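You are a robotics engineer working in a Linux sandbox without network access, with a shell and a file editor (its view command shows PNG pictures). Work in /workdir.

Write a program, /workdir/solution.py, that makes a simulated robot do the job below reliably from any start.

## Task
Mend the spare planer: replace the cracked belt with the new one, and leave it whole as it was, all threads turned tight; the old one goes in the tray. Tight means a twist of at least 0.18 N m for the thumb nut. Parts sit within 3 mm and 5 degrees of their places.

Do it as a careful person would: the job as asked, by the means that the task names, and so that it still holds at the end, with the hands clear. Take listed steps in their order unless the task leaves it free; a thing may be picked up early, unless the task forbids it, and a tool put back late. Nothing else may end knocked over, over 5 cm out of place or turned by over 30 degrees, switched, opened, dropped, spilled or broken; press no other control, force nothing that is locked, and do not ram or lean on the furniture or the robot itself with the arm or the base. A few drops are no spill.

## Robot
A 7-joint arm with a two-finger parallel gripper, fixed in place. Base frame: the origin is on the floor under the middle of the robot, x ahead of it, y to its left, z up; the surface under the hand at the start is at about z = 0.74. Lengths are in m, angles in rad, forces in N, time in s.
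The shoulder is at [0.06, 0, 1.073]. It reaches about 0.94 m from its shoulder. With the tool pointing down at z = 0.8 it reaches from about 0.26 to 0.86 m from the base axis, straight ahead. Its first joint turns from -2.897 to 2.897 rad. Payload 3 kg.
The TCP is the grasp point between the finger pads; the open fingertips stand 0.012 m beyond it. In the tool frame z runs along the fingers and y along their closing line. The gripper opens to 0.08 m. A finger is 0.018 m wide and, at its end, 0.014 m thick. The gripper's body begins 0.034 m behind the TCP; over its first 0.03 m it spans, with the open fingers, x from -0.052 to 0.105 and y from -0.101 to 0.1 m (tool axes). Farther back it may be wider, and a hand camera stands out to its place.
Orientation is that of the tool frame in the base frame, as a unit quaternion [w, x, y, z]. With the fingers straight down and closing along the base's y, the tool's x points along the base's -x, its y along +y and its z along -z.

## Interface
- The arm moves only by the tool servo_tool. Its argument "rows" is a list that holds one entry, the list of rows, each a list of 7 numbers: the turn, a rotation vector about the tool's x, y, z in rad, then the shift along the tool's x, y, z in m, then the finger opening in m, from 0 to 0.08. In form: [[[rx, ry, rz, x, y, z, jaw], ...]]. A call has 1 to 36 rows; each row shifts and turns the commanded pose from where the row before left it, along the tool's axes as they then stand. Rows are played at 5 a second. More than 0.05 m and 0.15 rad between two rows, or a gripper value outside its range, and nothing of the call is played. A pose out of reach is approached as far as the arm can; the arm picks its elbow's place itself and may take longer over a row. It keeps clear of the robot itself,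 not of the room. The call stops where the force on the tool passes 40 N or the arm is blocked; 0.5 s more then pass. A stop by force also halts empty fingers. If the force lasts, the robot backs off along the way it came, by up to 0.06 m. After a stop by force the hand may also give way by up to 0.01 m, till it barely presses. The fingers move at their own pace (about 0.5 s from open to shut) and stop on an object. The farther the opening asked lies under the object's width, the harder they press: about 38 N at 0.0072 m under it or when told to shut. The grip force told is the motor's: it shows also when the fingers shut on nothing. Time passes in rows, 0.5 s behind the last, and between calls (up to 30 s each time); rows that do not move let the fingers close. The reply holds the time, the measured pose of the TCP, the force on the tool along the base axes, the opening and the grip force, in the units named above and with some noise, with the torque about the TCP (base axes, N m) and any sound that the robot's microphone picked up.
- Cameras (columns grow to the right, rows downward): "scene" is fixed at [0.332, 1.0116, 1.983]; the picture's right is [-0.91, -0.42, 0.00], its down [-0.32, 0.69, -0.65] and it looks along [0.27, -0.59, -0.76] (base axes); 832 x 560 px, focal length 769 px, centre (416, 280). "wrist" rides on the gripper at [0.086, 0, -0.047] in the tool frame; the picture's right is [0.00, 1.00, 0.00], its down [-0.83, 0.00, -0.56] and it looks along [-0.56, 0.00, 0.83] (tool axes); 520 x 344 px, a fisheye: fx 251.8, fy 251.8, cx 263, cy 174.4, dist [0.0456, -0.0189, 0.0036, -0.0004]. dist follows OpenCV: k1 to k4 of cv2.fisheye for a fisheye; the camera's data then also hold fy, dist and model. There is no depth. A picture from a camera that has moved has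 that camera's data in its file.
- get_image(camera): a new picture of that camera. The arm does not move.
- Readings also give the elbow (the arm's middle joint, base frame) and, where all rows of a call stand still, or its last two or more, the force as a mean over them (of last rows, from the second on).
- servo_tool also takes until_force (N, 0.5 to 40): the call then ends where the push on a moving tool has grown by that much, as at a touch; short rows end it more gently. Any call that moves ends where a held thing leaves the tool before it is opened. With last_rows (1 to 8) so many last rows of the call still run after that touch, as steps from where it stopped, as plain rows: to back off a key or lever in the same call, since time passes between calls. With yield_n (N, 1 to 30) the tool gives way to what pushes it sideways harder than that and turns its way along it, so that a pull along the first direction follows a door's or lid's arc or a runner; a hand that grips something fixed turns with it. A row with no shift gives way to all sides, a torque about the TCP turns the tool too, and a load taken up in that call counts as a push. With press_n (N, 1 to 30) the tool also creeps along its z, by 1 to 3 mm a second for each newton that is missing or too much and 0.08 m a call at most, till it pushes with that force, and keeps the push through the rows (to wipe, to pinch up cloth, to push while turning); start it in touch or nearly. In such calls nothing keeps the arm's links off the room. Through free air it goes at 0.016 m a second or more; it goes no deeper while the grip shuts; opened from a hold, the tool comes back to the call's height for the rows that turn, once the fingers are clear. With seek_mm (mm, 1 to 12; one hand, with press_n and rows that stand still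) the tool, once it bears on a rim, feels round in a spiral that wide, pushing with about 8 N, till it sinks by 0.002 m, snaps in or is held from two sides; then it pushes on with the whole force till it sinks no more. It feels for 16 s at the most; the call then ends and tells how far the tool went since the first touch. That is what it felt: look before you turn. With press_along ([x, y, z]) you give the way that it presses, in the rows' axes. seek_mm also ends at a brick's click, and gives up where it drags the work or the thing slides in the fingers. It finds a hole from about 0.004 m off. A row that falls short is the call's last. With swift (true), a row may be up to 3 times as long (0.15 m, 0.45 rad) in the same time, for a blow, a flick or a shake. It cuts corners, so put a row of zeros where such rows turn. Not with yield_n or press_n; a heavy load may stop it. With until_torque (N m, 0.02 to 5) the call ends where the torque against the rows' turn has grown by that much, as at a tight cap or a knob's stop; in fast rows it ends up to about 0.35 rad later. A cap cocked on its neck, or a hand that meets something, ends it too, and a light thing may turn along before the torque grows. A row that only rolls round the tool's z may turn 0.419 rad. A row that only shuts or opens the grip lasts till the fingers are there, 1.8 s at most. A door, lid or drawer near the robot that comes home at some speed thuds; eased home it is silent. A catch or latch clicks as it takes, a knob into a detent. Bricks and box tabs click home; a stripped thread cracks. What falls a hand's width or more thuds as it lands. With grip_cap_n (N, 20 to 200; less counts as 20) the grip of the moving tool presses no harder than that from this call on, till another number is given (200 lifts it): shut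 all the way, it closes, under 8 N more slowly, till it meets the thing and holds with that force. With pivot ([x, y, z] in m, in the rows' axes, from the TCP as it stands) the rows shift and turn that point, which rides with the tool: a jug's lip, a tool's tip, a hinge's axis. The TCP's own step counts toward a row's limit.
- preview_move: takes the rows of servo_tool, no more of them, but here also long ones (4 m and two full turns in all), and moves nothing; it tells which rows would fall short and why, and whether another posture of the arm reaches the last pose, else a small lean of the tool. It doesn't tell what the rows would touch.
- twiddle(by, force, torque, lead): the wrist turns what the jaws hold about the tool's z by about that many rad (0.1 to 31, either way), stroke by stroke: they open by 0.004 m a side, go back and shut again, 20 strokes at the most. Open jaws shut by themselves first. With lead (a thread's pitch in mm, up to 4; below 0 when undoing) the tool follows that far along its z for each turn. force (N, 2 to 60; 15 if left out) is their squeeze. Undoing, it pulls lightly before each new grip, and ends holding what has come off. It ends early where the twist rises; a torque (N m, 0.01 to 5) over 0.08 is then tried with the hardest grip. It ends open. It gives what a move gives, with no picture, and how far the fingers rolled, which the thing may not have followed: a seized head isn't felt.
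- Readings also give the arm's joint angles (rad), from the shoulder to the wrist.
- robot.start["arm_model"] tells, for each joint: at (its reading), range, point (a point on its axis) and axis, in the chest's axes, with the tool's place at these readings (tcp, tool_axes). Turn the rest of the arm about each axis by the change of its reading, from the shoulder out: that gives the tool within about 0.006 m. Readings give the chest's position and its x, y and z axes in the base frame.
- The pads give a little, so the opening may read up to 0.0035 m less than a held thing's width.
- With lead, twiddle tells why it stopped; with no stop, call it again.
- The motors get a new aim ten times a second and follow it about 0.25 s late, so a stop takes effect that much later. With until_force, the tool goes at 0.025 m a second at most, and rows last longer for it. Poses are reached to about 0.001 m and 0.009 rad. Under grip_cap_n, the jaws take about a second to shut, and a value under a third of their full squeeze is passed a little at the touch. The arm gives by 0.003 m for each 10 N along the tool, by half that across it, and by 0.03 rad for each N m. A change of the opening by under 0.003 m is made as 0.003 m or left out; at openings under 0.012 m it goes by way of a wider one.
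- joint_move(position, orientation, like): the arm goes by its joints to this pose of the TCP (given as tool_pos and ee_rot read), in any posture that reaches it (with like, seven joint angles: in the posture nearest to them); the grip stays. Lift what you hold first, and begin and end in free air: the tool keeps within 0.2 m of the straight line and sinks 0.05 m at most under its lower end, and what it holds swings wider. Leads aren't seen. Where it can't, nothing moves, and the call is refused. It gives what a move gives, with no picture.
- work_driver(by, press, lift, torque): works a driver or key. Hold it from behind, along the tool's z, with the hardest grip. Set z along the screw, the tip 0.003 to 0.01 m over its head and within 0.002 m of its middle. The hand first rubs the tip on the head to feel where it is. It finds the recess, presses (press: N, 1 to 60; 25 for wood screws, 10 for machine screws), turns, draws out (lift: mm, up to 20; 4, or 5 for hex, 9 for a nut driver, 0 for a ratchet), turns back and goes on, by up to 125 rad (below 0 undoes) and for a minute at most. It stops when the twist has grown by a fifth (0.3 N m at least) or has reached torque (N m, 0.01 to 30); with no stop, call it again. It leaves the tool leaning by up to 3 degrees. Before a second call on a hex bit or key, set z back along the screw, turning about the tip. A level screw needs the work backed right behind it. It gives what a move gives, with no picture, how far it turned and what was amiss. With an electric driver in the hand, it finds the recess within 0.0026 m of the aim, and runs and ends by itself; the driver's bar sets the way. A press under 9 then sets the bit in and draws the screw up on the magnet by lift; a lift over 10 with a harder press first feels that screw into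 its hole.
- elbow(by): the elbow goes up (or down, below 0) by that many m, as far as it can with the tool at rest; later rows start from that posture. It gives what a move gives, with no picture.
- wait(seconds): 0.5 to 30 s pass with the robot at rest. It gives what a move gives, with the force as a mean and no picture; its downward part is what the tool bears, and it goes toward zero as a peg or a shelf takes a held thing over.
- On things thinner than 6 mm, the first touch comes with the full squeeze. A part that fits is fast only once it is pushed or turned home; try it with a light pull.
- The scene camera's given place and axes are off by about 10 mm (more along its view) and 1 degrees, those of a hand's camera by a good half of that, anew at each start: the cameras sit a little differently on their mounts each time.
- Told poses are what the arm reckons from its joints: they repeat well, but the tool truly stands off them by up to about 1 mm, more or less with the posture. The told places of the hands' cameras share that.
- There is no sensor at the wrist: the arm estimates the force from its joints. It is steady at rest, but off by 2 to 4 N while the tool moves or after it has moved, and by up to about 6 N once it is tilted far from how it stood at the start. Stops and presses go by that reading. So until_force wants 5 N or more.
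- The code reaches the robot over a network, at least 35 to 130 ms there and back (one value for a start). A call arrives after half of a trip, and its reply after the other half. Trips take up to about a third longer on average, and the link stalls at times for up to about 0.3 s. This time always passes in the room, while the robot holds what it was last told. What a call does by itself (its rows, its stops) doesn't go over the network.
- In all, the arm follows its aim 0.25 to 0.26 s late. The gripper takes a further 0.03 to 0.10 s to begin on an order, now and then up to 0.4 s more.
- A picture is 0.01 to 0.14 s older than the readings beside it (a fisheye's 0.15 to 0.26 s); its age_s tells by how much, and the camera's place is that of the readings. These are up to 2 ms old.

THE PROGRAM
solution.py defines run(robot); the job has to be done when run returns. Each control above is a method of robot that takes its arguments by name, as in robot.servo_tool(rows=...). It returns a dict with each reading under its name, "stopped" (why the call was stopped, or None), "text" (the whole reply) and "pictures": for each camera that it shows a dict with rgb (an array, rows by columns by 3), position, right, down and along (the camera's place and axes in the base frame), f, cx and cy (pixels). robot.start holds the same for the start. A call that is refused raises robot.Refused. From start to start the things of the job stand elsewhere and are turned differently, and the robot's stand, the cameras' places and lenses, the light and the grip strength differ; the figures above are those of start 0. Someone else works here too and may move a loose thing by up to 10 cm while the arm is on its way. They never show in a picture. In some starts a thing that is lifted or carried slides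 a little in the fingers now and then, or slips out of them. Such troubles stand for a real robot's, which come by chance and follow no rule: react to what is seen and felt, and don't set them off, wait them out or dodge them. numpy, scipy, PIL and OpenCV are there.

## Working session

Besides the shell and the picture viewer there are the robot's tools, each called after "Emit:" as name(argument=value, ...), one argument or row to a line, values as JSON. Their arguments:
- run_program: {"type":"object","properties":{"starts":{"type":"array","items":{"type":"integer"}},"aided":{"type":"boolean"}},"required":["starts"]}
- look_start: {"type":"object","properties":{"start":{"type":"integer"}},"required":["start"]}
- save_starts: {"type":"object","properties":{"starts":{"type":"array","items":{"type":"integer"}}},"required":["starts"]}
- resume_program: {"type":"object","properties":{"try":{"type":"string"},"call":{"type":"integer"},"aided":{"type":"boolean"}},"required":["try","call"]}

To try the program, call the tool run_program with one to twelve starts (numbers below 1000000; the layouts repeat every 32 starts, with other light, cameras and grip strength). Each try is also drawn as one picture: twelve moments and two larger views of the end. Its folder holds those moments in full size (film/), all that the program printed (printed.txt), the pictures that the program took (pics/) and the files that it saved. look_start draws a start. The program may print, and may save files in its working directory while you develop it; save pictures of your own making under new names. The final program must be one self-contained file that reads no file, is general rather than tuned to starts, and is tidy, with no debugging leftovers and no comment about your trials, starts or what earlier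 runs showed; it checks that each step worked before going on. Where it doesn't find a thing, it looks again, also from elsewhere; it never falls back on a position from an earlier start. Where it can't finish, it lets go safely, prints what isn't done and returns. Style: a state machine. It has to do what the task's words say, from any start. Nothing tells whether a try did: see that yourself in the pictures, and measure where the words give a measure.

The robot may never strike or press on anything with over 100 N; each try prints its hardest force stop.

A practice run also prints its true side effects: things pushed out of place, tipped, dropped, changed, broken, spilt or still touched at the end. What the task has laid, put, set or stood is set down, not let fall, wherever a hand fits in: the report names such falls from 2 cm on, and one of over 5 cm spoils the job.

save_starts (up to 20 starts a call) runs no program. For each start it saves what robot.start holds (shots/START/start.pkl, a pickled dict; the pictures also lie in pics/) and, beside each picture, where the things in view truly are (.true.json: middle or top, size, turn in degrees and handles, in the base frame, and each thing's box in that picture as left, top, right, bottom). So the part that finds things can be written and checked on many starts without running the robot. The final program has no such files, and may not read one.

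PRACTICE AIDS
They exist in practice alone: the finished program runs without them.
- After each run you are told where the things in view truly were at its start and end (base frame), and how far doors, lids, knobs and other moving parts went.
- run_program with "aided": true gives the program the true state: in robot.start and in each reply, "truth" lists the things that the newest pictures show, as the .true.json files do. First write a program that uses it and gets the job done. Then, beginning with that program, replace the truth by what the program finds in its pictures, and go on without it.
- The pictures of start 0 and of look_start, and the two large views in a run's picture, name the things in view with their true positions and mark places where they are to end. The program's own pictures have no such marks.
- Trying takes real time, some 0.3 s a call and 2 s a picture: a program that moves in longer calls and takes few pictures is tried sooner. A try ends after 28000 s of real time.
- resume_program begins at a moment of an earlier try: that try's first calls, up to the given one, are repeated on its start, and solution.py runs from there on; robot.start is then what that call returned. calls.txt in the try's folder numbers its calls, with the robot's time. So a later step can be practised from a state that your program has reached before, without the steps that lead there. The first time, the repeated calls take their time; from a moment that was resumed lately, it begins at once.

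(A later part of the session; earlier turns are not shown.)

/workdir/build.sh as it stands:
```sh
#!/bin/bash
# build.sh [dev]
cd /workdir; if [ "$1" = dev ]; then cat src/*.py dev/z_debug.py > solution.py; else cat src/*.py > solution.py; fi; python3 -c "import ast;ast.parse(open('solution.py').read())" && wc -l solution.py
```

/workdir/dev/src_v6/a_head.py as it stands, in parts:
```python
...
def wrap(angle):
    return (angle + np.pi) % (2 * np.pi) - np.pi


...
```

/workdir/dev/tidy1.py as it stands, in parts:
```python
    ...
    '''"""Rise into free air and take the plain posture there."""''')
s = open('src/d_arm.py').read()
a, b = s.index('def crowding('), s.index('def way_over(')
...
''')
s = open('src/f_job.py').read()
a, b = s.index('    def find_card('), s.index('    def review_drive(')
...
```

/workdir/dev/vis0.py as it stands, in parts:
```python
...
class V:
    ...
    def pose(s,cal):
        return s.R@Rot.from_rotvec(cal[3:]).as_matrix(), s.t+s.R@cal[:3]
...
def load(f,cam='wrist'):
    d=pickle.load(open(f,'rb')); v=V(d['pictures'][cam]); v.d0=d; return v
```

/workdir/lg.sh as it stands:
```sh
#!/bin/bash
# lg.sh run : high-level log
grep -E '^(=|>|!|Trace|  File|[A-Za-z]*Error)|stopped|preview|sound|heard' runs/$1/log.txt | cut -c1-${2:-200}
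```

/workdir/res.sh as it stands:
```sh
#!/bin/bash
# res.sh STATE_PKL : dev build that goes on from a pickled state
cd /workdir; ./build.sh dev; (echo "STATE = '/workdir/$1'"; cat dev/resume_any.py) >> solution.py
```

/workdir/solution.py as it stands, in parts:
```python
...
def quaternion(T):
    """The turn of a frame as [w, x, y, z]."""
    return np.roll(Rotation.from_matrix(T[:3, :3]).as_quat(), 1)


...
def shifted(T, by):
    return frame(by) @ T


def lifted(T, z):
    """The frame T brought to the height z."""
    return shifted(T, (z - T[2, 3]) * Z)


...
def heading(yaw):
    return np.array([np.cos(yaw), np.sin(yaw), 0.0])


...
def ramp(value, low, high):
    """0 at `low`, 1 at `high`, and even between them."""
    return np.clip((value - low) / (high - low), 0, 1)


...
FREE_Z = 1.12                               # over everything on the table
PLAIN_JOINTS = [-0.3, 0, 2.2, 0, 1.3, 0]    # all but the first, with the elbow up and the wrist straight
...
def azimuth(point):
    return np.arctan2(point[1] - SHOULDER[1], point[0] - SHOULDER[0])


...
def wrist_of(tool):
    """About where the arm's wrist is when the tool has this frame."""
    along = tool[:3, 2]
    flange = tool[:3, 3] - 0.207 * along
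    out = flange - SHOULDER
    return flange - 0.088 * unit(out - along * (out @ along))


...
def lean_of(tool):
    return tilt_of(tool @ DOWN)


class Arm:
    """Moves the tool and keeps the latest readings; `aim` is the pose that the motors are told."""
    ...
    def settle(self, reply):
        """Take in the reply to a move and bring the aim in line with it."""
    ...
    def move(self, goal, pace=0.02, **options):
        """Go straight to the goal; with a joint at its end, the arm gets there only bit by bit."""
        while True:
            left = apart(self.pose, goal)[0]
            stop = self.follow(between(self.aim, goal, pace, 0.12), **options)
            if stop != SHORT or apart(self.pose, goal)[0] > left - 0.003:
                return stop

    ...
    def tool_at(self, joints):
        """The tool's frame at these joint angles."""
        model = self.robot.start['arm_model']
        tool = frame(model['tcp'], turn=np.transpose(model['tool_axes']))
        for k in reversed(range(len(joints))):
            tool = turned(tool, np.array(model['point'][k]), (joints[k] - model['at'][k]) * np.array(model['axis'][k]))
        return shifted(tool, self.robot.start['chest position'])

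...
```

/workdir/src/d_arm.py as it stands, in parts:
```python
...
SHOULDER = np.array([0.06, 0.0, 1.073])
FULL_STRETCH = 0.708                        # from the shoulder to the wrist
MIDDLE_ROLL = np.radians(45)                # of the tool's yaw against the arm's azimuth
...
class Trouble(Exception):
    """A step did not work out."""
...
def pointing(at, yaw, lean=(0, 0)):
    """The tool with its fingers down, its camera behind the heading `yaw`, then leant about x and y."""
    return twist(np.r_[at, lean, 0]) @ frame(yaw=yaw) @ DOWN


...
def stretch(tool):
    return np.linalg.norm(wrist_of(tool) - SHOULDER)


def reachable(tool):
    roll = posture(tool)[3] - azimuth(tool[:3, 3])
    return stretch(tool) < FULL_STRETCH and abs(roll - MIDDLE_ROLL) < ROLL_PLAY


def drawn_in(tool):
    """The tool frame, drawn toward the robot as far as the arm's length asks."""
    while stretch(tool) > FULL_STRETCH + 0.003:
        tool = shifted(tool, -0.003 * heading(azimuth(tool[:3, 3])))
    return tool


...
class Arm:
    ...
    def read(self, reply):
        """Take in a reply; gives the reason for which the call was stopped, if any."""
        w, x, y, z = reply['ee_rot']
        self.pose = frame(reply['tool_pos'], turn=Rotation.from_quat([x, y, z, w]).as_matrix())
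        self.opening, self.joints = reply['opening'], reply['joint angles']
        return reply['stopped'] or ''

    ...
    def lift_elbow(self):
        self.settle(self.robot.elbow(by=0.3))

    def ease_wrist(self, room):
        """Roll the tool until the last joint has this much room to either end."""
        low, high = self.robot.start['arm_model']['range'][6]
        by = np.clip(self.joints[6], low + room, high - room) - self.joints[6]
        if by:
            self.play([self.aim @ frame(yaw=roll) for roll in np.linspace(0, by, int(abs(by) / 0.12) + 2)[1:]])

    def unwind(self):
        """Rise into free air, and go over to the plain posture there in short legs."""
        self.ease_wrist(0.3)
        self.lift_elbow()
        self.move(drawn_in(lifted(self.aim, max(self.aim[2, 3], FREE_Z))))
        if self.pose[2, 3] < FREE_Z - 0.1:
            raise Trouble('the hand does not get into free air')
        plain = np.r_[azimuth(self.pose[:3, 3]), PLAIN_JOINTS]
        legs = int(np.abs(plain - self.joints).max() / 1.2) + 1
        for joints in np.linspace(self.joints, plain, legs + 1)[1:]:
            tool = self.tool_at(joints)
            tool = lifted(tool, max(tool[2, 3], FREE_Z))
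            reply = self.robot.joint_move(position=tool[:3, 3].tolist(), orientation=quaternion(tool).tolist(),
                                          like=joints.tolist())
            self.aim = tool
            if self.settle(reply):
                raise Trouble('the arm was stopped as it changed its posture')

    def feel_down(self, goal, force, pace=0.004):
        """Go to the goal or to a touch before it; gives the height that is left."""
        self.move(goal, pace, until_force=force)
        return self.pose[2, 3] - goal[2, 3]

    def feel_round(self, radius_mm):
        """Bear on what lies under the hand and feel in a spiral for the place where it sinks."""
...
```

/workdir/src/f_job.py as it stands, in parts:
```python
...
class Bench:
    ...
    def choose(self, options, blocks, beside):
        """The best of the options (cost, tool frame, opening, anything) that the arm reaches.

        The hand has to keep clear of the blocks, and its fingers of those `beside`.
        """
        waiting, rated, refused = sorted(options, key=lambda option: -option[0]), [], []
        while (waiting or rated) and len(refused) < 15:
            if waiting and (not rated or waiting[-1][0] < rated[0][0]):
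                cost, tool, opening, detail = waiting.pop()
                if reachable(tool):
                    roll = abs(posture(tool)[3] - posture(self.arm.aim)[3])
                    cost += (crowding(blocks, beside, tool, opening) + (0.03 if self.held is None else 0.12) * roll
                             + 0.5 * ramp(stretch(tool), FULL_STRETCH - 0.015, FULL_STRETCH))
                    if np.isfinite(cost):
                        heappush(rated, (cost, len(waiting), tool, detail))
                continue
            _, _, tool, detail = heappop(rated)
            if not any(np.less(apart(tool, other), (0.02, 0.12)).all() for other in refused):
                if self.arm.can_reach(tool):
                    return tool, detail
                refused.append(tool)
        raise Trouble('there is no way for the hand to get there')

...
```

```bash
cd /workdir && grep -v " pic" runs/047_start22/log.txt | cut -c1-300 | head -110
```

```text
=== take_cover (call 0, cpu 1)
> choose ('[411.5 115.7 761.7 yaw 180.0 lean [  0. -49.]]', 0.264, 23.725405854706818)
  #2 servo 22 {'until_force': 20} t=647.3 p=[0.4104, 0.1151, 0.8223] F=[0.9, 0.2, 0.9] w=0.0684 q3=0.87 q7=-0.24
> review ('belt cover', '[451.6 115.8 765.0 yaw 0.1 tilt 180.0]', 0.97, 'TRUTH off [0 1 1] tilt 180 in cradle [-343   84   12]')
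  #5 servo 4 {'until_force': 20} t=650.5 p=[0.4116, 0.1152, 0.7898] F=[0.5, 0.9, -0.1] w=0.0684 q3=0.82 q7=-0.33
  #6 servo 8 {'until_force': 8} t=652.7 p=[0.4113, 0.1154, 0.7622] F=[0.8, 0.6, 0.9] w=0.0684 q3=0.74 q7=-0.36
  #7 servo 1 {'grip_cap_n': 20} t=654.1 p=[0.4113, 0.1154, 0.7622] F=[0.8, 0.8, 1.2] w=0.0522 q3=0.74 q7=-0.36
  #8 servo 1 {'grip_cap_n': 22} t=654.9 p=[0.4113, 0.1154, 0.7622] F=[0.8, 0.7, 1.1] w=0.0522 q3=0.74 q7=-0.36
  #9 servo 6 {'until_force': 20} t=656.7 p=[0.4113, 0.115, 0.7822] F=[0.9, 0.5, -0.5] w=0.0522 q3=0.79 q7=-0.34
  #10 servo 2 {'until_force': 20} t=658.0 p=[0.4114, 0.1151, 0.7971] F=[0.2, 0.3, -1.2] w=0.0522 q3=0.83 q7=-0.31
  #11 preview would fall short: row 1, 2, 3, 4 (row 1: joint 5 at its end (1 is at the shoulder); short by 0.013 m and 0.14 rad; another posture of the arm reaches the last pose)
  #12 preview would fall short: row 1, 2, 3, 4 (row 1: joint 5 at its end (1 is at the shoulder); short by 0.012 m and 0.14 rad; another posture of the arm reaches the last pose)
  #13 preview would fall short: row 1, 2, 3, 4 (row 1: joint 5 at its end (1 is at the shoulder); short by 0.025 m and 0.244 rad; another posture of the arm reaches the last pose)
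  #14 preview would fall short: row 2, 3, 4 (row 2: joint 5 at its end (1 is at the shoulder); short by 0.064 m and 0.785 rad; no clear posture reaches the last pose from here; it does with the tool turned by [-0.0
  #15 preview would fall short: row 1, 2, 3, 4 (row 1: joint 5 at its end (1 is at the shoulder); short by 0.021 m and 0.209 rad; another posture of the arm reaches the last pose)
  #16 preview would fall short: row 2, 3, 4 (row 2: joint 5 at its end (1 is at the shoulder); short by 0.057 m and 0.733 rad; no clear posture reaches the last pose from here; it does with the tool turned by [-0.0
  #17 preview would fall short: row 5 (row 5: joint 5, 7 at its end (1 is at the shoulder); short by 0.017 m and 0.209 rad; another posture of the arm reaches the last pose)
  #18 preview would fall short: row 1, 2, 3, 4 (row 1: joint 5 at its end (1 is at the shoulder); short by 0.035 m and 0.297 rad; another posture of the arm reaches the last pose)
  #19 preview would fall short: row 1, 2, 3, 4 (row 1: joint 5 at its end (1 is at the shoulder); short by 0.034 m and 0.297 rad; another posture of the arm reaches the last pose)
  #20 preview would fall short: row 5 (row 5: joint 5, 7 at its end (1 is at the shoulder); short by 0.02 m and 0.262 rad; another posture of the arm reaches the last pose)
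  #21 preview would fall short: row 5 (row 5: joint 5, 7 at its end (1 is at the shoulder); short by 0.029 m and 0.332 rad; another posture of the arm reaches the last pose)
  #22 preview would fall short: row 5 (row 5: joint 5, 7 at its end (1 is at the shoulder); short by 0.034 m and 0.401 rad; another posture of the arm reaches the last pose)
  #23 preview would fall short: row 1, 2, 3, 4 (row 1: joint 5 at its end (1 is at the shoulder); short by 0.041 m and 0.332 rad; another posture of the arm reaches the last pose)
  #24 preview would fall short: row 5 (row 5: joint 5, 7 at its end (1 is at the shoulder); short by 0.048 m and 0.489 rad; another posture of the arm reaches the last pose)
  #25 preview would fall short: row 5 (row 5: joint 5, 7 at its end (1 is at the shoulder); short by 0.053 m and 0.559 rad; another posture of the arm reaches the last pose)
! choose: there is no way for the hand to get there
  #26 servo 5 {'until_force': 20} t=662.2 p=[0.4111, 0.1153, 0.8379] F=[0.7, 0.2, -1.4] w=0.0522 q3=0.91 q7=-0.20
  #27 preview would fall short: row 2, 3, 4 (row 2: joint 5 at its end (1 is at the shoulder); short by 0.068 m and 0.768 rad; another posture of the arm reaches the last pose)
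  #28 preview would fall short: row 2, 3, 4 (row 2: joint 5 at its end (1 is at the shoulder); short by 0.065 m and 0.768 rad; another posture of the arm reaches the last pose)
  #29 preview would fall short: row 1, 2, 3, 4 (row 1: joint 5 at its end (1 is at the shoulder); short by 0.007 m and 0.07 rad; another posture of the arm reaches the last pose)
  #30 preview would fall short: row 2, 3, 4 (row 2: joint 5 at its end (1 is at the shoulder); short by 0.053 m and 0.646 rad; no clear posture reaches the last pose from here; it does with the tool turned by [-0.0
  #31 preview would fall short: row 1, 2, 3, 4 (row 1: joint 5 at its end (1 is at the shoulder); short by 0.008 m and 0.087 rad; another posture of the arm reaches the last pose)
  #32 preview would fall short: row 2, 3, 4 (row 2: joint 5 at its end (1 is at the shoulder); short by 0.05 m and 0.663 rad; no clear posture reaches the last pose from here; it does with the tool turned by [-0.08
  #33 preview would fall short: row 5 (row 5: joint 5, 7 at its end (1 is at the shoulder); short by 0.016 m and 0.209 rad; another posture of the arm reaches the last pose)
  #34 preview would fall short: row 1, 2, 3, 4 (row 1: joint 5 at its end (1 is at the shoulder); short by 0.015 m and 0.122 rad; another posture of the arm reaches the last pose)
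  #35 preview would fall short: row 1, 2, 3, 4 (row 1: joint 5 at its end (1 is at the shoulder); short by 0.018 m and 0.175 rad; another posture of the arm reaches the last pose)
  #36 preview would fall short: row 5 (row 5: joint 5, 7 at its end (1 is at the shoulder); short by 0.019 m and 0.262 rad; another posture of the arm reaches the last pose)
  #37 preview would fall short: row 5 (row 5: joint 5, 7 at its end (1 is at the shoulder); short by 0.029 m and 0.332 rad; another posture of the arm reaches the last pose)
  #38 preview would fall short: row 5 (row 5: joint 5, 7 at its end (1 is at the shoulder); short by 0.03 m and 0.349 rad; another posture of the arm reaches the last pose)
  #39 preview would fall short: row 1, 2, 3, 4 (row 1: joint 5 at its end (1 is at the shoulder); short by 0.026 m and 0.227 rad; another posture of the arm reaches the last pose)
  #40 preview would fall short: row 5 (row 5: joint 5, 7 at its end (1 is at the shoulder); short by 0.048 m and 0.489 rad; another posture of the arm reaches the last pose)
  #41 preview would fall short: row 5 (row 5: joint 5, 7 at its end (1 is at the shoulder); short by 0.053 m and 0.559 rad; another posture of the arm reaches the last pose)
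! choose: there is no way for the hand to get there
  #42 servo 5 {'until_force': 20} t=666.3 p=[0.4113, 0.1153, 0.8778] F=[0.6, 1.1, -0.2] w=0.0522 q3=0.94 q7=-0.06
  #43 elbow  {'by': 0.3} t=668.2 p=[0.4111, 0.1154, 0.8774] F=[0.9, 1.0, -0.3] w=0.0522 q3=0.10 q7=-0.27 out of reach, approached as far as the arm can: row 1
  #44 servo 13 {'until_force': 20} t=678.6 p=[0.411, 0.1156, 1.121] F=[0.6, 0.5, -1.6] w=0.0522 q3=0.58 q7=-0.58
  #45 elbow  {'by': 0.3} t=679.7 p=[0.4108, 0.1155, 1.1207] F=[0.4, 0.2, 0.2] w=0.0522 q3=0.56 q7=-0.48 out of reach, approached as far as the arm can: row 1
  #46 servo 1 {'until_force': 20} t=680.5 p=[0.4109, 0.1155, 1.1207] F=[0.3, 0.3, -0.1] w=0.0522 q3=0.56 q7=-0.48
  #47 servo 36 {'until_force': 6} t=688.4 p=[0.4107, 0.1151, 0.9778] F=[-0.7, 1.5, 0.0] w=0.0522 q3=0.32 q7=-0.54
  #48 servo 36 {'until_force': 6} t=696.3 p=[0.4108, 0.1153, 0.8345] F=[0.1, 1.0, 0.4] w=0.0522 q3=0.26 q7=-0.17
  #49 servo 24 {'until_force': 6} t=701.0 p=[0.4105, 0.1155, 0.7623] F=[1.3, 1.0, -0.9] w=0.0522 q3=0.25 q7=-0.12 stopped in row 21: the force on the tool changed by as much as was asked; the commanded pose now lies on the row's line, as far along as the tool got
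  #50 servo 1  t=702.0 p=[0.4105, 0.1154, 0.7622] F=[1.4, 1.0, -0.5] w=0.0681 q3=0.25 q7=-0.12
  #51 servo 5 {'until_force': 20} t=703.6 p=[0.3954, 0.115, 0.7752] F=[0.2, 1.0, -0.2] w=0.0681 q3=0.27 q7=-0.11
  #52 servo 4 {'until_force': 20} t=705.8 p=[0.3648, 0.1151, 0.8019] F=[0.7, 1.0, -0.6] w=0.0681 q3=0.31 q7=-0.10
  #53 servo 15 {'until_force': 20} t=714.1 p=[0.3659, 0.1153, 0.9931] F=[0.2, 0.9, 0.0] w=0.0681 q3=0.41 q7=-0.61 out of reach, approached as far as the arm can: row 10 (row 10: the arm would meet the robot's body; short by 0.005 m and 0.0 rad)
  #54 servo 6 {'until_force': 20} t=714.9 p=[0.366, 0.1152, 0.9941] F=[0.2, 0.2, 0.1] w=0.0681 q3=0.41 q7=-0.61 out of reach, approached as far as the arm can: row 1 (row 1: the arm would meet the robot's body; short by 0.016 m and 0.0 rad)
=== take_cover (call 54, cpu 2)
  #55 elbow  {'by': 0.3} t=715.8 p=[0.366, 0.1152, 0.9939] F=[0.3, 0.3, 0.1] w=0.0681 q3=0.41 q7=-0.61 out of reach, approached as far as the arm can: row 1
  #56 servo 7 {'until_force': 20} t=716.6 p=[0.366, 0.1152, 0.994] F=[0.3, 0.3, 0.1] w=0.0681 q3=0.41 q7=-0.61 out of reach, approached as far as the arm can: row 1 (row 1: the arm would meet the robot's body; short by 0.018 m and 0.0 rad)
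! search_round: the hand does not get into free air
! locate: the hand does not get into free air
  #57 servo 5 {'until_force': 20} t=717.5 p=[0.366, 0.1152, 0.994] F=[0.1, 0.3, 0.3] w=0.0681 q3=0.41 q7=-0.61 out of reach, approached as far as the arm can: row 1 (row 1: the arm would meet the robot's body; short by 0.008 m and 0.0 rad)
  #58 elbow  {'by': 0.3} t=718.4 p=[0.366, 0.1152, 0.994] F=[0.2, 0.2, 0.2] w=0.0681 q3=0.41 q7=-0.61 out of reach, approached as far as the arm can: row 1
  #59 servo 7 {'until_force': 20} t=719.2 p=[0.366, 0.1152, 0.994] F=[0.2, 0.2, 0.2] w=0.0681 q3=0.41 q7=-0.61 out of reach, approached as far as the arm can: row 1 (row 1: the arm would meet the robot's body; short by 0.018 m and 0.0 rad)
  #60 servo 5 {'until_force': 20} t=720.0 p=[0.366, 0.1152, 0.9939] F=[0.2, 0.1, 0.1] w=0.0681 q3=0.41 q7=-0.61 out of reach, approached as far as the arm can: row 1 (row 1: the arm would meet the robot's body; short by 0.008 m and 0.0 rad)
  #61 elbow  {'by': 0.3} t=720.9 p=[0.366, 0.1152, 0.994] F=[0.2, 0.3, 0.2] w=0.0681 q3=0.41 q7=-0.61 out of reach, approached as far as the arm can: row 1
  #62 servo 7 {'until_force': 20} t=721.7 p=[0.366, 0.1152, 0.994] F=[0.4, 0.1, 0.2] w=0.0681 q3=0.41 q7=-0.61 out of reach, approached as far as the arm can: row 1 (row 1: the arm would meet the robot's body; short by 0.018 m and 0.0 rad)
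  #63 servo 5 {'until_force': 20} t=722.6 p=[0.366, 0.1152, 0.994] F=[0.2, 0.2, 0.2] w=0.0681 q3=0.41 q7=-0.61 out of reach, approached as far as the arm can: row 1 (row 1: the arm would meet the robot's body; short by 0.008 m and 0.0 rad)
  #64 elbow  {'by': 0.3} t=723.5 p=[0.366, 0.1152, 0.994] F=[0.4, 0.3, 0.3] w=0.0681 q3=0.41 q7=-0.61 out of reach, approached as far as the arm can: row 1
  #65 servo 7 {'until_force': 20} t=724.3 p=[0.366, 0.1152, 0.9939] F=[0.3, 0.3, 0.1] w=0.0681 q3=0.41 q7=-0.61 out of reach, approached as far as the arm can: row 1 (row 1: the arm would meet the robot's body; short by 0.018 m and 0.0 rad)
  #66 servo 6 {'until_force': 20} t=725.1 p=[0.366, 0.1152, 0.994] F=[0.3, 0.3, 0.3] w=0.0681 q3=0.41 q7=-0.61 out of reach, approached as far as the arm can: row 1 (row 1: the arm would meet the robot's body; short by 0.017 m and 0.0 rad)
=== take_cover (call 66, cpu 2)
  #67 elbow  {'by': 0.3} t=726.0 p=[0.366, 0.1152, 0.994] F=[0.4, 0.4, 0.1] w=0.0681 q3=0.41 q7=-0.61 out of reach, approached as far as the arm can: row 1
  #68 servo 7 {'until_force': 20} t=726.8 p=[0.366, 0.1152, 0.994] F=[0.1, 0.2, 0.3] w=0.0681 q3=0.41 q7=-0.61 out of reach, approached as far as the arm can: row 1 (row 1: the arm would meet the robot's body; short by 0.018 m and 0.0 rad)
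! search_round: the hand does not get into free air
! locate: the hand does not get into free air
  #69 servo 5 {'until_force': 20} t=727.6 p=[0.366, 0.1152, 0.9939] F=[0.3, 0.4, 0.3] w=0.0681 q3=0.41 q7=-0.61 out of reach, approached as far as the arm can: row 1 (row 1: the arm would meet the robot's body; short by 0.008 m and 0.0 rad)
  #70 elbow  {'by': 0.3} t=728.5 p=[0.366, 0.1152, 0.994] F=[0.2, 0.3, 0.2] w=0.0681 q3=0.41 q7=-0.61 out of reach, approached as far as the arm can: row 1
  #71 servo 7 {'until_force': 20} t=729.3 p=[0.366, 0.1152, 0.994] F=[0.4, 0.3, 0.2] w=0.0681 q3=0.41 q7=-0.61 out of reach, approached as far as the arm can: row 1 (row 1: the arm would meet the robot's body; short by 0.018 m and 0.0 rad)
  #72 servo 5 {'until_force': 20} t=730.1 p=[0.366, 0.1152, 0.994] F=[0.2, 0.2, 0.0] w=0.0681 q3=0.41 q7=-0.61 out of reach, approached as far as the arm can: row 1 (row 1: the arm would meet the robot's body; short by 0.008 m and 0.0 rad)
  #73 elbow  {'by': 0.3} t=731.0 p=[0.366, 0.1152, 0.9939] F=[0.3, 0.1, 0.2] w=0.0681 q3=0.41 q7=-0.61 out of reach, approached as far as the arm can: row 1
  #74 servo 7 {'until_force': 20} t=731.8 p=[0.366, 0.1152, 0.9939] F=[0.3, 0.3, 0.1] w=0.0681 q3=0.41 q7=-0.61 out of reach, approached as far as the arm can: row 1 (row 1: the arm would meet the robot's body; short by 0.018 m and 0.0 rad)
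  #75 servo 4 {'until_force': 20} t=732.6 p=[0.366, 0.1152, 0.994] F=[0.4, 0.3, 0.2] w=0.0681 q3=0.41 q7=-0.61 out of reach, approached as far as the arm can: row 1 (row 1: the arm would meet the robot's body; short by 0.01 m and 0.0 rad)
  #76 elbow  {'by': 0.3} t=733.5 p=[0.366, 0.1152, 0.994] F=[0.4, 0.2, 0.2] w=0.0681 q3=0.41 q7=-0.61 out of reach, approached as far as the arm can: row 1
  #77 servo 7 {'until_force': 20} t=734.4 p=[0.366, 0.1152, 0.994] F=[0.1, 0.2, 0.3] w=0.0681 q3=0.41 q7=-0.61 out of reach, approached as far as the arm can: row 1 (row 1: the arm would meet the robot's body; short by 0.018 m and 0.0 rad)
  #78 servo 6 {'until_force': 20} t=735.1 p=[0.366, 0.1152, 0.9939] F=[0.2, 0.3, 0.2] w=0.0681 q3=0.41 q7=-0.61 out of reach, approached as far as the arm can: row 1 (row 1: the arm would meet the robot's body; short by 0.017 m and 0.0 rad)
=== take_cover (call 78, cpu 2)
  #79 elbow  {'by': 0.3} t=736.1 p=[0.366, 0.1152, 0.994] F=[0.3, 0.2, 0.2] w=0.0681 q3=0.41 q7=-0.61 out of reach, approached as far as the arm can: row 1
  #80 servo 7 {'until_force': 20} t=736.9 p=[0.366, 0.1152, 0.994] F=[0.3, 0.4, 0.2] w=0.0681 q3=0.41 q7=-0.61 out of reach, approached as far as the arm can: row 1 (row 1: the arm would meet the robot's body; short by 0.018 m and 0.0 rad)
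! search_round: the hand does not get into free air
! locate: the hand does not get into free air
  #81 servo 5 {'until_force': 20} t=737.7 p=[0.366, 0.1152, 0.994] F=[0.3, 0.1, 0.1] w=0.0681 q3=0.41 q7=-0.61 out of reach, approached as far as the arm can: row 1 (row 1: the arm would meet the robot's body; short by 0.008 m and 0.0 rad)
  #82 elbow  {'by': 0.3} t=738.6 p=[0.366, 0.1152, 0.994] F=[0.2, 0.2, 0.1] w=0.0681 q3=0.41 q7=-0.61 out of reach, approached as far as the arm can: row 1
  #83 servo 7 {'until_force': 20} t=739.4 p=[0.366, 0.1152, 0.9939] F=[0.3, 0.2, 0.3] w=0.0681 q3=0.41 q7=-0.61 out of reach, approached as far as the arm can: row 1 (row 1: the arm would meet the robot's body; short by 0.018 m and 0.0 rad)
  #84 servo 4 {'until_force': 20} t=740.2 p=[0.366, 0.1152, 0.994] F=[0.3, 0.2, 0.2] w=0.0681 q3=0.41 q7=-0.61 out of reach, approached as far as the arm can: row 1 (row 1: the arm would meet the robot's body; short by 0.01 m and 0.0 rad)
  #85 elbow  {'by': 0.3} t=741.2 p=[0.366, 0.1152, 0.994] F=[0.3, 0.3, 0.3] w=0.0681 q3=0.41 q7=-0.61 out of reach, approached as far as the arm can: row 1
  #86 servo 7 {'until_force': 20} t=742.1 p=[0.366, 0.1152, 0.9939] F=[0.2, 0.3, 0.1] w=0.0681 q3=0.41 q7=-0.61 out of reach, approached as far as the arm can: row 1 (row 1: the arm would meet the robot's body; short by 0.018 m and 0.0 rad)
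  #87 servo 4 {'until_force': 20} t=742.9 p=[0.366, 0.1152, 0.9939] F=[0.3, 0.3, 0.2] w=0.0681 q3=0.41 q7=-0.61 out of reach, approached as far as the arm can: row 1 (row 1: the arm would meet the robot's body; short by 0.01 m and 0.0 rad)
  #88 elbow  {'by': 0.3} t=743.8 p=[0.366, 0.1152, 0.994] F=[0.2, 0.3, 0.2] w=0.0681 q3=0.41 q7=-0.61 out of reach, approached as far as the arm can: row 1
  #89 servo 7 {'until_force': 20} t=744.6 p=[0.366, 0.1152, 0.994] F=[0.2, 0.3, 0.2] w=0.0681 q3=0.41 q7=-0.61 out of reach, approached as far as the arm can: row 1 (row 1: the arm would meet the robot's body; short by 0.018 m and 0.0 rad)
  #90 servo 6 {'until_force': 20} t=745.4 p=[0.366, 0.1152, 0.994] F=[0.2, 0.2, 0.2] w=0.0681 q3=0.41 q7=-0.61 out of reach, approached as far as the arm can: row 1 (row 1: the arm would meet the robot's body; short by 0.017 m and 0.0 rad)
=== take_cover (call 90, cpu 2)
  #91 elbow  {'by': 0.3} t=746.3 p=[0.366, 0.1152, 0.9939] F=[0.3, 0.2, 0.1] w=0.0681 q3=0.41 q7=-0.61 out of reach, approached as far as the arm can: row 1
  #92 servo 7 {'until_force': 20} t=747.1 p=[0.366, 0.1152, 0.994] F=[0.4, 0.3, 0.1] w=0.0681 q3=0.41 q7=-0.61 out of reach, approached as far as the arm can: row 1 (row 1: the arm would meet the robot's body; short by 0.018 m and 0.0 rad)
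! search_round: the hand does not get into free air
! locate: the hand does not get into free air
  #93 servo 5 {'until_force': 20} t=747.9 p=[0.366, 0.1152, 0.994] F=[0.3, 0.2, 0.1] w=0.0681 q3=0.41 q7=-0.61 out of reach, approached as far as the arm can: row 1 (row 1: the arm would meet the robot's body; short by 0.008 m and 0.0 rad)
  #94 elbow  {'by': 0.3} t=748.8 p=[0.366, 0.1152, 0.994] F=[0.4, 0.2, 0.1] w=0.0681 q3=0.41 q7=-0.61 out of reach, approached as far as the arm can: row 1
  #95 servo 7 {'until_force': 20} t=749.6 p=[0.366, 0.1152, 0.9939] F=[0.4, 0.1, 0.2] w=0.0681 q3=0.41 q7=-0.61 out of reach, approached as far as the arm can: row 1 (row 1: the arm would meet the robot's body; short by 0.018 m and 0.0 rad)
  #96 servo 4 {'until_force': 20} t=750.4 p=[0.366, 0.1152, 0.994] F=[0.3, 0.2, 0.2] w=0.0681 q3=0.41 q7=-0.61 out of reach, approached as far as the arm can: row 1 (row 1: the arm would meet the robot's body; short by 0.01 m and 0.0 rad)
```

```bash
cd /workdir; grep -n -E "^(32[0-9]) " runs/047_start22/calls.txt; ./build.sh && cat >> solution.py <<'E'

def run(robot):
    np.set_printoptions(suppress=True, precision=3)
    arm = Arm(robot); arm.jaw = 0.0
    print(arm.joints, arm.pose[:3, 3], np.degrees(lean_of(arm.pose)), wrist_of(arm.pose))
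    yaw = azimuth(arm.pose[:3, 3])
    def legs(n):
        plain = np.r_[yaw, PLAIN_JOINTS]
        for joints in np.linspace(arm.joints, plain, n + 1)[1:]:
            tool = arm.tool_at(joints); tool = lifted(tool, max(tool[2, 3], FREE_Z))
            try:
                rep = robot.joint_move(position=tool[:3, 3].tolist(), orientation=quaternion(tool).tolist(), like=joints.tolist())
            except robot.Refused as e:
                print('refused', n, joints, tool[:3, 3], e); return False
            arm.aim = tool; print('ok', n, arm.settle(rep), joints, arm.joints, rep['time_s'])
        return True
    for step in range(4):
        if legs(3) or legs(8): break
        print('out', arm.move(shifted(arm.aim, 0.05 * heading(yaw))), arm.joints, wrist_of(arm.pose))
E
```

```text
320:320 664.0 s preview_move
321:321 664.1 s preview_move
322:322 666.3 s servo_tool
323:323 668.2 s elbow
324:324 678.6 s servo_tool
325:325 679.7 s elbow
326:326 680.5 s servo_tool
327:327 688.4 s servo_tool
328:328 696.3 s servo_tool
329:329 701.0 s servo_tool
2046 solution.py
```

Emit:
resume_program(
  try="045_start22",
  call=324,
)

```text
start 22: the program ran to its end; ended at 685 s after 3 calls; force stops 0; side effects: service cover is still touched; picture: runs/048_start22/film.png
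truly, at the start (base frame, m): belt middle [0.798, 0.32, 0.746], turned 120.0 degrees; belt cover middle [0.794, 0.03, 0.908], turned -76.0 degrees; thumb nut middle [0.793, 0.033, 0.928], turned -90.0 degrees; service scrap top [0.818, -0.26, 0.744], turned -88.0 degrees
truly, at the end (base frame, m): belt middle [0.793, 0.03, 0.907], turned -75.0 degrees; belt cover middle [0.475, 0.138, 1.104], turned 18.0 degrees; thumb nut middle [0.602, 0.023, 0.747], turned -25.0 degrees; cracked belt middle [0.81, -0.267, 0.75], turned 34.0 degrees; service scrap top [0.818, -0.26, 0.744], turned -88.0 degrees; spare planer middle [0.842, 0.015, 0.846], turned -90.0 degrees
[-0.333, -0.74, 0.532, 2.536, -2.724, -0.436, -0.065] [0.411 0.116 1.12 ] 48.92597978754678 [0.202 0.081 1.195]
ok 3  [-0.116 -0.593  0.355  2.424 -1.816  0.143 -0.043] [-0.086, -0.586, 0.332, 2.424, -1.826, 0.152, -0.045] 680.1
ok 3  [ 0.102 -0.447  0.177  2.312 -0.908  0.721 -0.022] [0.089, -0.449, 0.187, 2.314, -0.904, 0.716, -0.021] 682.5
ok 3  [ 0.319 -0.3    0.     2.2    0.     1.3    0.   ] [0.283, -0.302, 0.035, 2.203, 0.007, 1.299, -0.002] 684.5
```

```bash
cd /workdir && sed -i 's/if legs(3) or legs(8): break/if legs(2) or legs(3) or legs(5) or legs(8): break/' solution.py && tail -5 solution.py
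```

```text
            arm.aim = tool; print('ok', n, arm.settle(rep), joints, arm.joints, rep['time_s'])
        return True
    for step in range(4):
        if legs(2) or legs(3) or legs(5) or legs(8): break
        print('out', arm.move(shifted(arm.aim, 0.05 * heading(yaw))), arm.joints, wrist_of(arm.pose))
```

Emit:
resume_program(
  try="047_start22",
  call=324,
)

```text
start 22: the program ran to its end; ended at 689 s after 12 calls; force stops 0; side effects: service cover is still touched; picture: runs/049_start22/film.png
truly, at the start (base frame, m): belt middle [0.798, 0.32, 0.746], turned 120.0 degrees; belt cover middle [0.794, 0.03, 0.908], turned -76.0 degrees; thumb nut middle [0.793, 0.033, 0.928], turned -90.0 degrees; service scrap top [0.818, -0.26, 0.744], turned -88.0 degrees
truly, at the end (base frame, m): belt middle [0.793, 0.03, 0.907], turned -75.0 degrees; belt cover middle [0.47, 0.135, 1.107], turned 18.0 degrees; thumb nut middle [0.602, 0.023, 0.747], turned -25.0 degrees; cracked belt middle [0.81, -0.267, 0.75], turned 34.0 degrees; service scrap top [0.818, -0.26, 0.744], turned -88.0 degrees; spare planer middle [0.842, 0.015, 0.846], turned -90.0 degrees
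[-0.585, -0.874, 0.579, 2.615, -2.255, -0.552, -0.581] [0.411 0.116 1.121] 48.92595370794203 [0.202 0.08  1.196]
refused 2 [-0.134 -0.587  0.289  2.408 -1.127  0.374 -0.29 ] [0.562 0.098 1.3  ] it found no way there; nothing moved
refused 3 [-0.284 -0.683  0.386  2.477 -1.503  0.065 -0.387] [0.532 0.138 1.282] it found no way there; nothing moved
ok 5  [-0.404 -0.759  0.463  2.532 -1.804 -0.182 -0.465] [-0.361, -0.744, 0.438, 2.527, -1.847, -0.154, -0.436] 680.3
refused 5 [-0.224 -0.644  0.347  2.449 -1.353  0.189 -0.349] [0.546 0.123 1.297] it found no way there; nothing moved
ok 8  [-0.276 -0.689  0.383  2.486 -1.616  0.028 -0.382] [-0.26, -0.686, 0.374, 2.485, -1.628, 0.04, -0.37] 681.5
ok 8  [-0.191 -0.633  0.329  2.445 -1.385  0.209 -0.327] [-0.183, -0.632, 0.323, 2.443, -1.401, 0.213, -0.311] 682.6
ok 8  [-0.106 -0.578  0.274  2.404 -1.154  0.391 -0.272] [-0.11, -0.576, 0.278, 2.403, -1.162, 0.391, -0.264] 683.7
ok 8  [-0.022 -0.522  0.219  2.364 -0.923  0.573 -0.218] [-0.024, -0.524, 0.222, 2.363, -0.922, 0.574, -0.218] 684.9
ok 8  [ 0.063 -0.466  0.164  2.323 -0.693  0.755 -0.163] [0.058, -0.468, 0.169, 2.323, -0.686, 0.752, -0.164] 686.0
ok 8  [ 0.148 -0.411  0.109  2.282 -0.462  0.936 -0.109] [0.141, -0.41, 0.115, 2.283, -0.456, 0.934, -0.112] 687.1
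ok 8  [ 0.233 -0.355  0.055  2.241 -0.231  1.118 -0.054] [0.222, -0.356, 0.066, 2.241, -0.23, 1.119, -0.056] 688.2
ok 8  [ 0.318 -0.3    0.     2.2    0.     1.3    0.   ] [0.264, -0.3, 0.051, 2.201, 0.012, 1.302, -0.014] 689.3
```

```bash
cd /workdir && grep -n "def ramp" -A4 src/*.py && head -22 src/a_head.py && python3 - <<'E'
p='src/d_arm.py'; s=open(p).read()
old=s[s.index("    def unwind(self):"):s.index("    def feel_down(")]
new='''    def unwind(self):
        """Rise into free air, clear of the robot's body, and go over to the plain posture there in short legs."""
        self.ease_wrist(0.3)
        self.lift_elbow()
        yaw = azimuth(self.aim[:3, 3])
        too_near = max(0.45 - (self.aim[:3, 3] - SHOULDER) @ heading(yaw), 0)
        self.move(drawn_in(lifted(shifted(self.aim, too_near * heading(yaw)), max(self.aim[2, 3], FREE_Z))))
        if self.pose[2, 3] < FREE_Z - 0.1:
            raise Trouble('the hand does not get into free air')
        plain = np.r_[yaw, PLAIN_JOINTS]
        legs = int(np.abs(plain - self.joints).max() / 0.3) + 1
        for joints in np.linspace(self.joints, plain, legs + 1)[1:]:
            tool = self.tool_at(joints)
            tool = lifted(tool, max(tool[2, 3], FREE_Z))
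            try:
                reply = self.robot.joint_move(position=tool[:3, 3].tolist(), orientation=quaternion(tool).tolist(),
                                              like=joints.tolist())
            except self.robot.Refused:      # the next leg may be had in one go
                continue
            self.aim = tool
            if self.settle(reply):
                raise Trouble('the arm was stopped as it changed its posture')

'''
s=s.replace(old,new)
s=s.replace('''def reachable(tool):''','''def wrist_bend(tool):
    """About how far the tool points under the line of the forearm, with the elbow up."""
    out, span = wrist_of(tool) - SHOULDER, stretch(tool)
    forearm = np.arcsin(out[2] / span) - np.arccos(min((span ** 2 + 0.0476) / (0.786 * span), 1)) - 0.21
    return wrap(forearm - np.arctan2(tool[2, 2], tool[:3, 2] @ heading(azimuth(tool[:3, 3]))))


def reachable(tool):''')
open(p,'w').write(s)
E
```

```text
src/b_vision.py:5:def ramp(value, low, high):
src/b_vision.py-6-    """0 at `low`, 1 at `high`, and even between them."""
src/b_vision.py-7-    return np.clip((value - low) / (high - low), 0, 1)
src/b_vision.py-8-
src/b_vision.py-9-
"""Replace the drive belt of the spare planer.

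A state machine takes off the thumb nut and the belt cover, lays the cracked belt in the
scrap tray, fits the new belt, and puts cover and nut back.  All places come from the
pictures: outlines of the parts are fitted to the edges that the hand camera sees.

Frames are 4x4 matrices.  A part's frame has its origin in its underside, on the axis of
the stud; x runs from the large pulley to the small one and z points up.
"""
from collections import Counter
from enum import Enum
from heapq import heappop, heappush
from itertools import product
from typing import NamedTuple

import cv2
import numpy as np
from scipy import ndimage
from scipy.spatial.transform import Rotation

# Heights in the base frame.
TABLE_Z = 0.740
```

```bash
cd /workdir && python3 - <<'E'
p='src/d_arm.py'; s=open(p).read()
old=s[s.index("def wrist_bend(tool):"):s.index("def reachable(tool):")]
new='''def wrist_bend(tool):
    """About how far the tool points under the forearm's axis, with the elbow up."""
    span = stretch(tool)
    at_wrist = np.arccos(min((span ** 2 + FOREARM ** 2 - UPPER_ARM ** 2) / (2 * span * FOREARM), 1))
    forearm = np.arcsin((wrist_of(tool) - SHOULDER)[2] / span) - at_wrist - FOREARM_CRANK
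    return wrap(forearm - np.arctan2(tool[2, 2], tool[:3, 2] @ heading(azimuth(tool[:3, 3]))))


'''
s=s.replace(old,new)
s=s.replace("""FULL_STRETCH = 0.708 ""","""UPPER_ARM, FOREARM = 0.327, 0.393
FOREARM_CRANK = np.radians(12)              # of its axis against the line from the elbow to the wrist
FULL_STRETCH = 0.708 """)
open(p,'w').write(s)
p='src/f_job.py'; s=open(p).read()
s=s.replace("""                             + 0.5 * ramp(stretch(tool), FULL_STRETCH - 0.015, FULL_STRETCH))""","""                             + 0.5 * ramp(stretch(tool), FULL_STRETCH - 0.015, FULL_STRETCH)
                             + 1.5 * ramp(-wrist_bend(tool), 0.3, 0.7))""")
open(p,'w').write(s)
E
./build.sh; cat > /tmp/wb.py <<'E'
exec(open('/workdir/solution.py').read())
import pickle
class R: start=pickle.load(open('/workdir/shots/0/start.pkl','rb'))
a=Arm(R)
for q in ([0,-.3,0,2.2,0,1.3,0],[0.3,0.5,0,2.0,0,-0.4,0],[0.3,0.2,0,2.6,0,-0.5,1],[0.3,0.8,0,1.0,0,1.5,1],[0,.3,0,2.5,0,.3,0],[0,.3,0,2.0,0,1.9,0]):
    t=a.tool_at(q); print(q[5], round(wrist_bend(t),2), t[:3,3].round(3), round(np.degrees(lean_of(t))))
for r in (.42,.5,.58,.7): print(r,[round(wrist_bend(pointing([r,0,.76],0,(0,np.radians(l)))),2) for l in (49,0,-17,-32,-49)])
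E
python3 /tmp/wb.py; ./res.sh runs/045_start22/state_0280_take_cover.pkl
```

```text
2062 solution.py
1.3 1.3 [ 0.511 -0.     1.142] 3
-0.4 -0.4 [0.77  0.219 1.024] 60
-0.5 -0.5 [0.598 0.166 0.96 ] 48
1.5 1.5 [0.758 0.216 1.009] 9
0.3 0.3 [ 0.535 -0.     0.813] 2
1.9 1.9 [ 0.436 -0.     0.978] 61
0.42 [np.float64(1.22), np.float64(0.04), np.float64(-0.49), np.float64(-0.98), np.float64(-0.85)]
0.5 [np.float64(1.39), np.float64(0.18), np.float64(-0.31), np.float64(-0.76), np.float64(-1.24)]
0.58 [np.float64(1.58), np.float64(0.33), np.float64(-0.14), np.float64(-0.57), np.float64(-1.03)]
0.7 [np.float64(2.07), np.float64(0.57), np.float64(0.1), np.float64(-0.31), np.float64(-0.74)]
2145 solution.py
```

Emit:
resume_program(
  try="045_start22",
  call=280,
  aided=true,
)

```text
start 22: the program ran to its end; ended at 1031 s after 135 calls; force stops 0; side effects: none; picture: runs/050_start22/film.png
truly, at the start (base frame, m): belt middle [0.798, 0.32, 0.746], turned 120.0 degrees; belt cover middle [0.794, 0.03, 0.908], turned -76.0 degrees; thumb nut middle [0.793, 0.033, 0.928], turned -90.0 degrees; service scrap top [0.818, -0.26, 0.744], turned -88.0 degrees
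truly, at the end (base frame, m): belt cover middle [0.793, 0.029, 0.908], turned -76.0 degrees; thumb nut middle [0.792, 0.033, 0.928], turned -134.0 degrees; cracked belt middle [0.81, -0.267, 0.75], turned 34.0 degrees; service scrap top [0.818, -0.26, 0.744], turned -88.0 degrees; spare planer middle [0.841, 0.015, 0.846], turned -90.0 degrees
The planer has its new belt.
```

```bash
cd /workdir; ./lg.sh 050_start22 170 | head -50; ./build.sh && cat >> solution.py <<'E'

def run(robot):
    np.set_printoptions(suppress=True, precision=3)
    arm = Arm(robot)
    print(arm.joints, arm.pose[:3, 3], np.degrees(lean_of(arm.pose)), robot.start['time_s'])
    arm.unwind()
    print(arm.joints, arm.pose[:3, 3], np.degrees(lean_of(arm.pose)))
E
```

```text
=== take_cover (call 0, cpu 0)
> choose ('[489.5 115.7 761.7 yaw 0.0 lean [-0. 49.]]', 0.549, 23.725405854706818)
> review ('belt cover', '[451.2 115.6 765.0 yaw -0.1 tilt 180.0]', 0.83, 'TRUTH off [-1  1  1] tilt 180 in cradle [-343   84   12]')
  #11 preview would fall short: row 3 (row 3: joint 5 at its end (1 is at the shoulder); short by 0.014 m and 0.122 rad; another posture of the arm reaches the last pose)
> choose ('[578.1 -98.0 833.5 yaw 0.3 lean [  0.4 -70. ]]', 0.362, '')
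> inspect ('belt cover', 'tool on part', '[38.0 0.0 3.3 yaw 180.0 lean [  0. 131.]]', 'part', '[594.4 -98.0 837.8 yaw -179.1 tilt 61.4]', 0.01)
> choose ('[603.1 -97.9 833.5 yaw 0.3 lean [  0.4 -70. ]]', 0.385, '')
> search_round ('belt cover', 51, array([-162., -130.]), '[629.3 -107.4 740.0 yaw -173.0 tilt 0.3]', 0.93)
> locate ('belt cover', '[629.3 -107.5 740.0 yaw -173.0 tilt 0.0]', False, 'TRUTH off [0 0 0] tilt 0 in cradle [-161 -139   12]')
> choose ('[632.3 -107.1 759.0 yaw 7.0 lean [ 0. -0.]]', 0.506, 5.657105692723112e-06)
> search_round ('belt cover', 73, array([-161., -139.]), '[618.1 -45.2 740.0 yaw -171.7 tilt 0.6]', 0.96)
> locate ('belt cover', '[618.1 -45.0 740.0 yaw -171.7 tilt 0.0]', False, 'TRUTH off [0 0 0] tilt 0 in cradle [-172  -77   12]')
> review ('belt cover', '[618.1 -45.0 740.0 yaw -171.7 tilt 0.0]', 0.02, 'TRUTH off [0 0 0] tilt 0 in cradle [-172  -77   12]')
> choose ('[621.1 -44.6 759.0 yaw 8.3 lean [ 0. -0.]]', 0.487, 5.657105692723112e-06)
> review ('belt cover', '[618.0 -44.9 740.0 yaw -171.9 tilt 0.0]', 0.95, 'TRUTH off [0 0 0] tilt 0 in cradle [-172  -77   12]')
=== fit_cover (call 83, cpu 10)
> inspect ('belt cover', 'tool on part', '[-3.4 0.0 19.3 yaw 179.1 lean [0.  0.3]]', 'part', '[791.8 32.7 944.1 yaw 105.3 tilt 0.5]', 0.96)
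  #89 servo 5 {'press_n': 6, 'seek_mm': 3} t=798.6 p=[0.794, 0.0304, 0.9136] F=[2.0, 2.2, 0.3] w=0.0481 q3=0.07 q7=1.43 the tool went since the first touch: [0.0001, 0.00
> put_on ('belt cover', -1.7)
> clings ('belt cover', False)
> review_drive ('[792.9 33.0 896.0 yaw 103.8 tilt 0.0]', 0.89)
> is_seated ('belt cover', True, '[793.0 33.0 896.1 yaw 103.9 tilt 0.4]', '[792.9 33.0 896.0 yaw 103.8 tilt 0.0]')
=== take_nut (call 103, cpu 10)
> choose ('[601.9 23.7 755.0 yaw 90.4 lean [ 0. -0.]]', 0.468, 5.657341189588364e-06)
> review ('thumb nut', '[601.8 23.3 740.0 yaw -119.6 tilt 0.0]', 0.97, 'TRUTH off [0 0 0] tilt 0 in cradle [-191  -10    7]')
=== start_nut (call 113, cpu 11)
> inspect ('thumb nut', 'tool on part', '[-0.0 -0.0 15.9 yaw -150.0 lean [ 0.5 -0.9]]', 'part', '[793.0 32.6 957.3 yaw 149.6 tilt 1.1]', 0.78)
  #118 servo 10 {'until_force': 6} t=837.9 p=[0.7932, 0.033, 0.9484] F=[-0.7, 1.5, -1.1] w=0.0235 q3=0.30 q7=0.16 stopped in row 7: the force on the tool changed by as mu
  #119 servo 5 {'press_n': 6, 'seek_mm': 3} t=842.8 p=[0.7928, 0.0325, 0.9425] F=[-1.0, -0.3, 0.9] w=0.0235 q3=0.30 q7=0.16 the tool went since the first touch: [-0.0008,
> put_on ('thumb nut', 5.6)
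=== tighten_nut (call 119, cpu 11)
  #122 twidd  {'by': 31, 'force': 30, 'torque': 0.35, 'lead': 1.0} t=1000.1 p=[0.7921, 0.0325, 0.9377] F=[0.1, 1.3, 0.8] w=0.0377 q3=0.09 q7=-0.35 fingers rolled: 4.957 s
  #123 twidd  {'by': 2, 'force': 30, 'torque': 0.35, 'lead': 1.0} t=1011.6 p=[0.7921, 0.0325, 0.9376] F=[-0.8, 0.9, -0.3] w=0.0377 q3=0.08 q7=-0.31 fingers rolled: 0.017 
> review_drive ('[791.5 33.1 896.0 yaw 104.2 tilt 0.0]', 0.92)
> is_seated ('thumb nut', True, '[791.7 33.2 921.2 yaw 103.9 tilt 0.0]', '[791.5 33.1 921.0 yaw 104.2 tilt 0.0]')
2062 solution.py
```

Emit:
resume_program(
  try="047_start22",
  call=334,
)

```text
start 22: the program crashed; ended at 716 s after 2 calls; force stops 0; side effects: none; picture: runs/051_start22/film.png
truly, at the start (base frame, m): belt middle [0.798, 0.32, 0.746], turned 120.0 degrees; belt cover middle [0.794, 0.03, 0.908], turned -76.0 degrees; thumb nut middle [0.793, 0.033, 0.928], turned -90.0 degrees; service scrap top [0.818, -0.26, 0.744], turned -88.0 degrees
truly, at the end (base frame, m): belt middle [0.793, 0.03, 0.907], turned -75.0 degrees; belt cover middle [0.448, 0.115, 0.752], turned 180.0 degrees; thumb nut middle [0.602, 0.023, 0.747], turned -25.0 degrees; cracked belt middle [0.81, -0.267, 0.75], turned 34.0 degrees; service scrap top [0.818, -0.26, 0.744], turned -88.0 degrees
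[-0.148, -0.764, 0.421, 2.965, -2.22, -0.087, -0.599] [0.366 0.116 0.994] 49.030240934635984 714.7
Traceback (most recent call last):
  File "solution.py", line 2068, in run
    arm.unwind()
    ~~~~~~~~~~^^
  File "solution.py", line 952, in unwind
    raise Trouble('the hand does not get into free air')
<run_path>.Trouble: the hand does not get into free air
```

Emit:
resume_program(
  try="045_start25",
  call=340,
)

```text
start 25: the program crashed; ended at 728 s after 17 calls; force stops 0; side effects: none; picture: runs/052_start25/film.png
truly, at the start (base frame, m): belt middle [0.7, 0.171, 0.746], turned -93.0 degrees; belt cover middle [0.694, -0.07, 0.908], turned -76.0 degrees; thumb nut middle [0.693, -0.067, 0.928], turned -90.0 degrees; service scrap top [0.718, -0.36, 0.744], turned -88.0 degrees
truly, at the end (base frame, m): belt cover middle [0.693, -0.071, 0.908], turned -75.0 degrees; thumb nut middle [0.522, -0.079, 0.752], turned 151.0 degrees; cracked belt middle [0.71, -0.379, 0.75], turned 3.0 degrees; service scrap top [0.718, -0.36, 0.744], turned -88.0 degrees; spare planer middle [0.741, -0.085, 0.846], turned -90.0 degrees; tray middle [0.718, -0.36, 0.755], turned -88.0 degrees
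[-1.059, 0.77, 0.588, 1.95, -2.852, -0.576, 1.237] [ 0.505 -0.113  0.82 ] 31.69937322101842 712.8
Traceback (most recent call last):
  File "solution.py", line 2068, in run
    arm.unwind()
    ~~~~~~~~~~^^
  File "solution.py", line 952, in unwind
    raise Trouble('the hand does not get into free air')
<run_path>.Trouble: the hand does not get into free air
```

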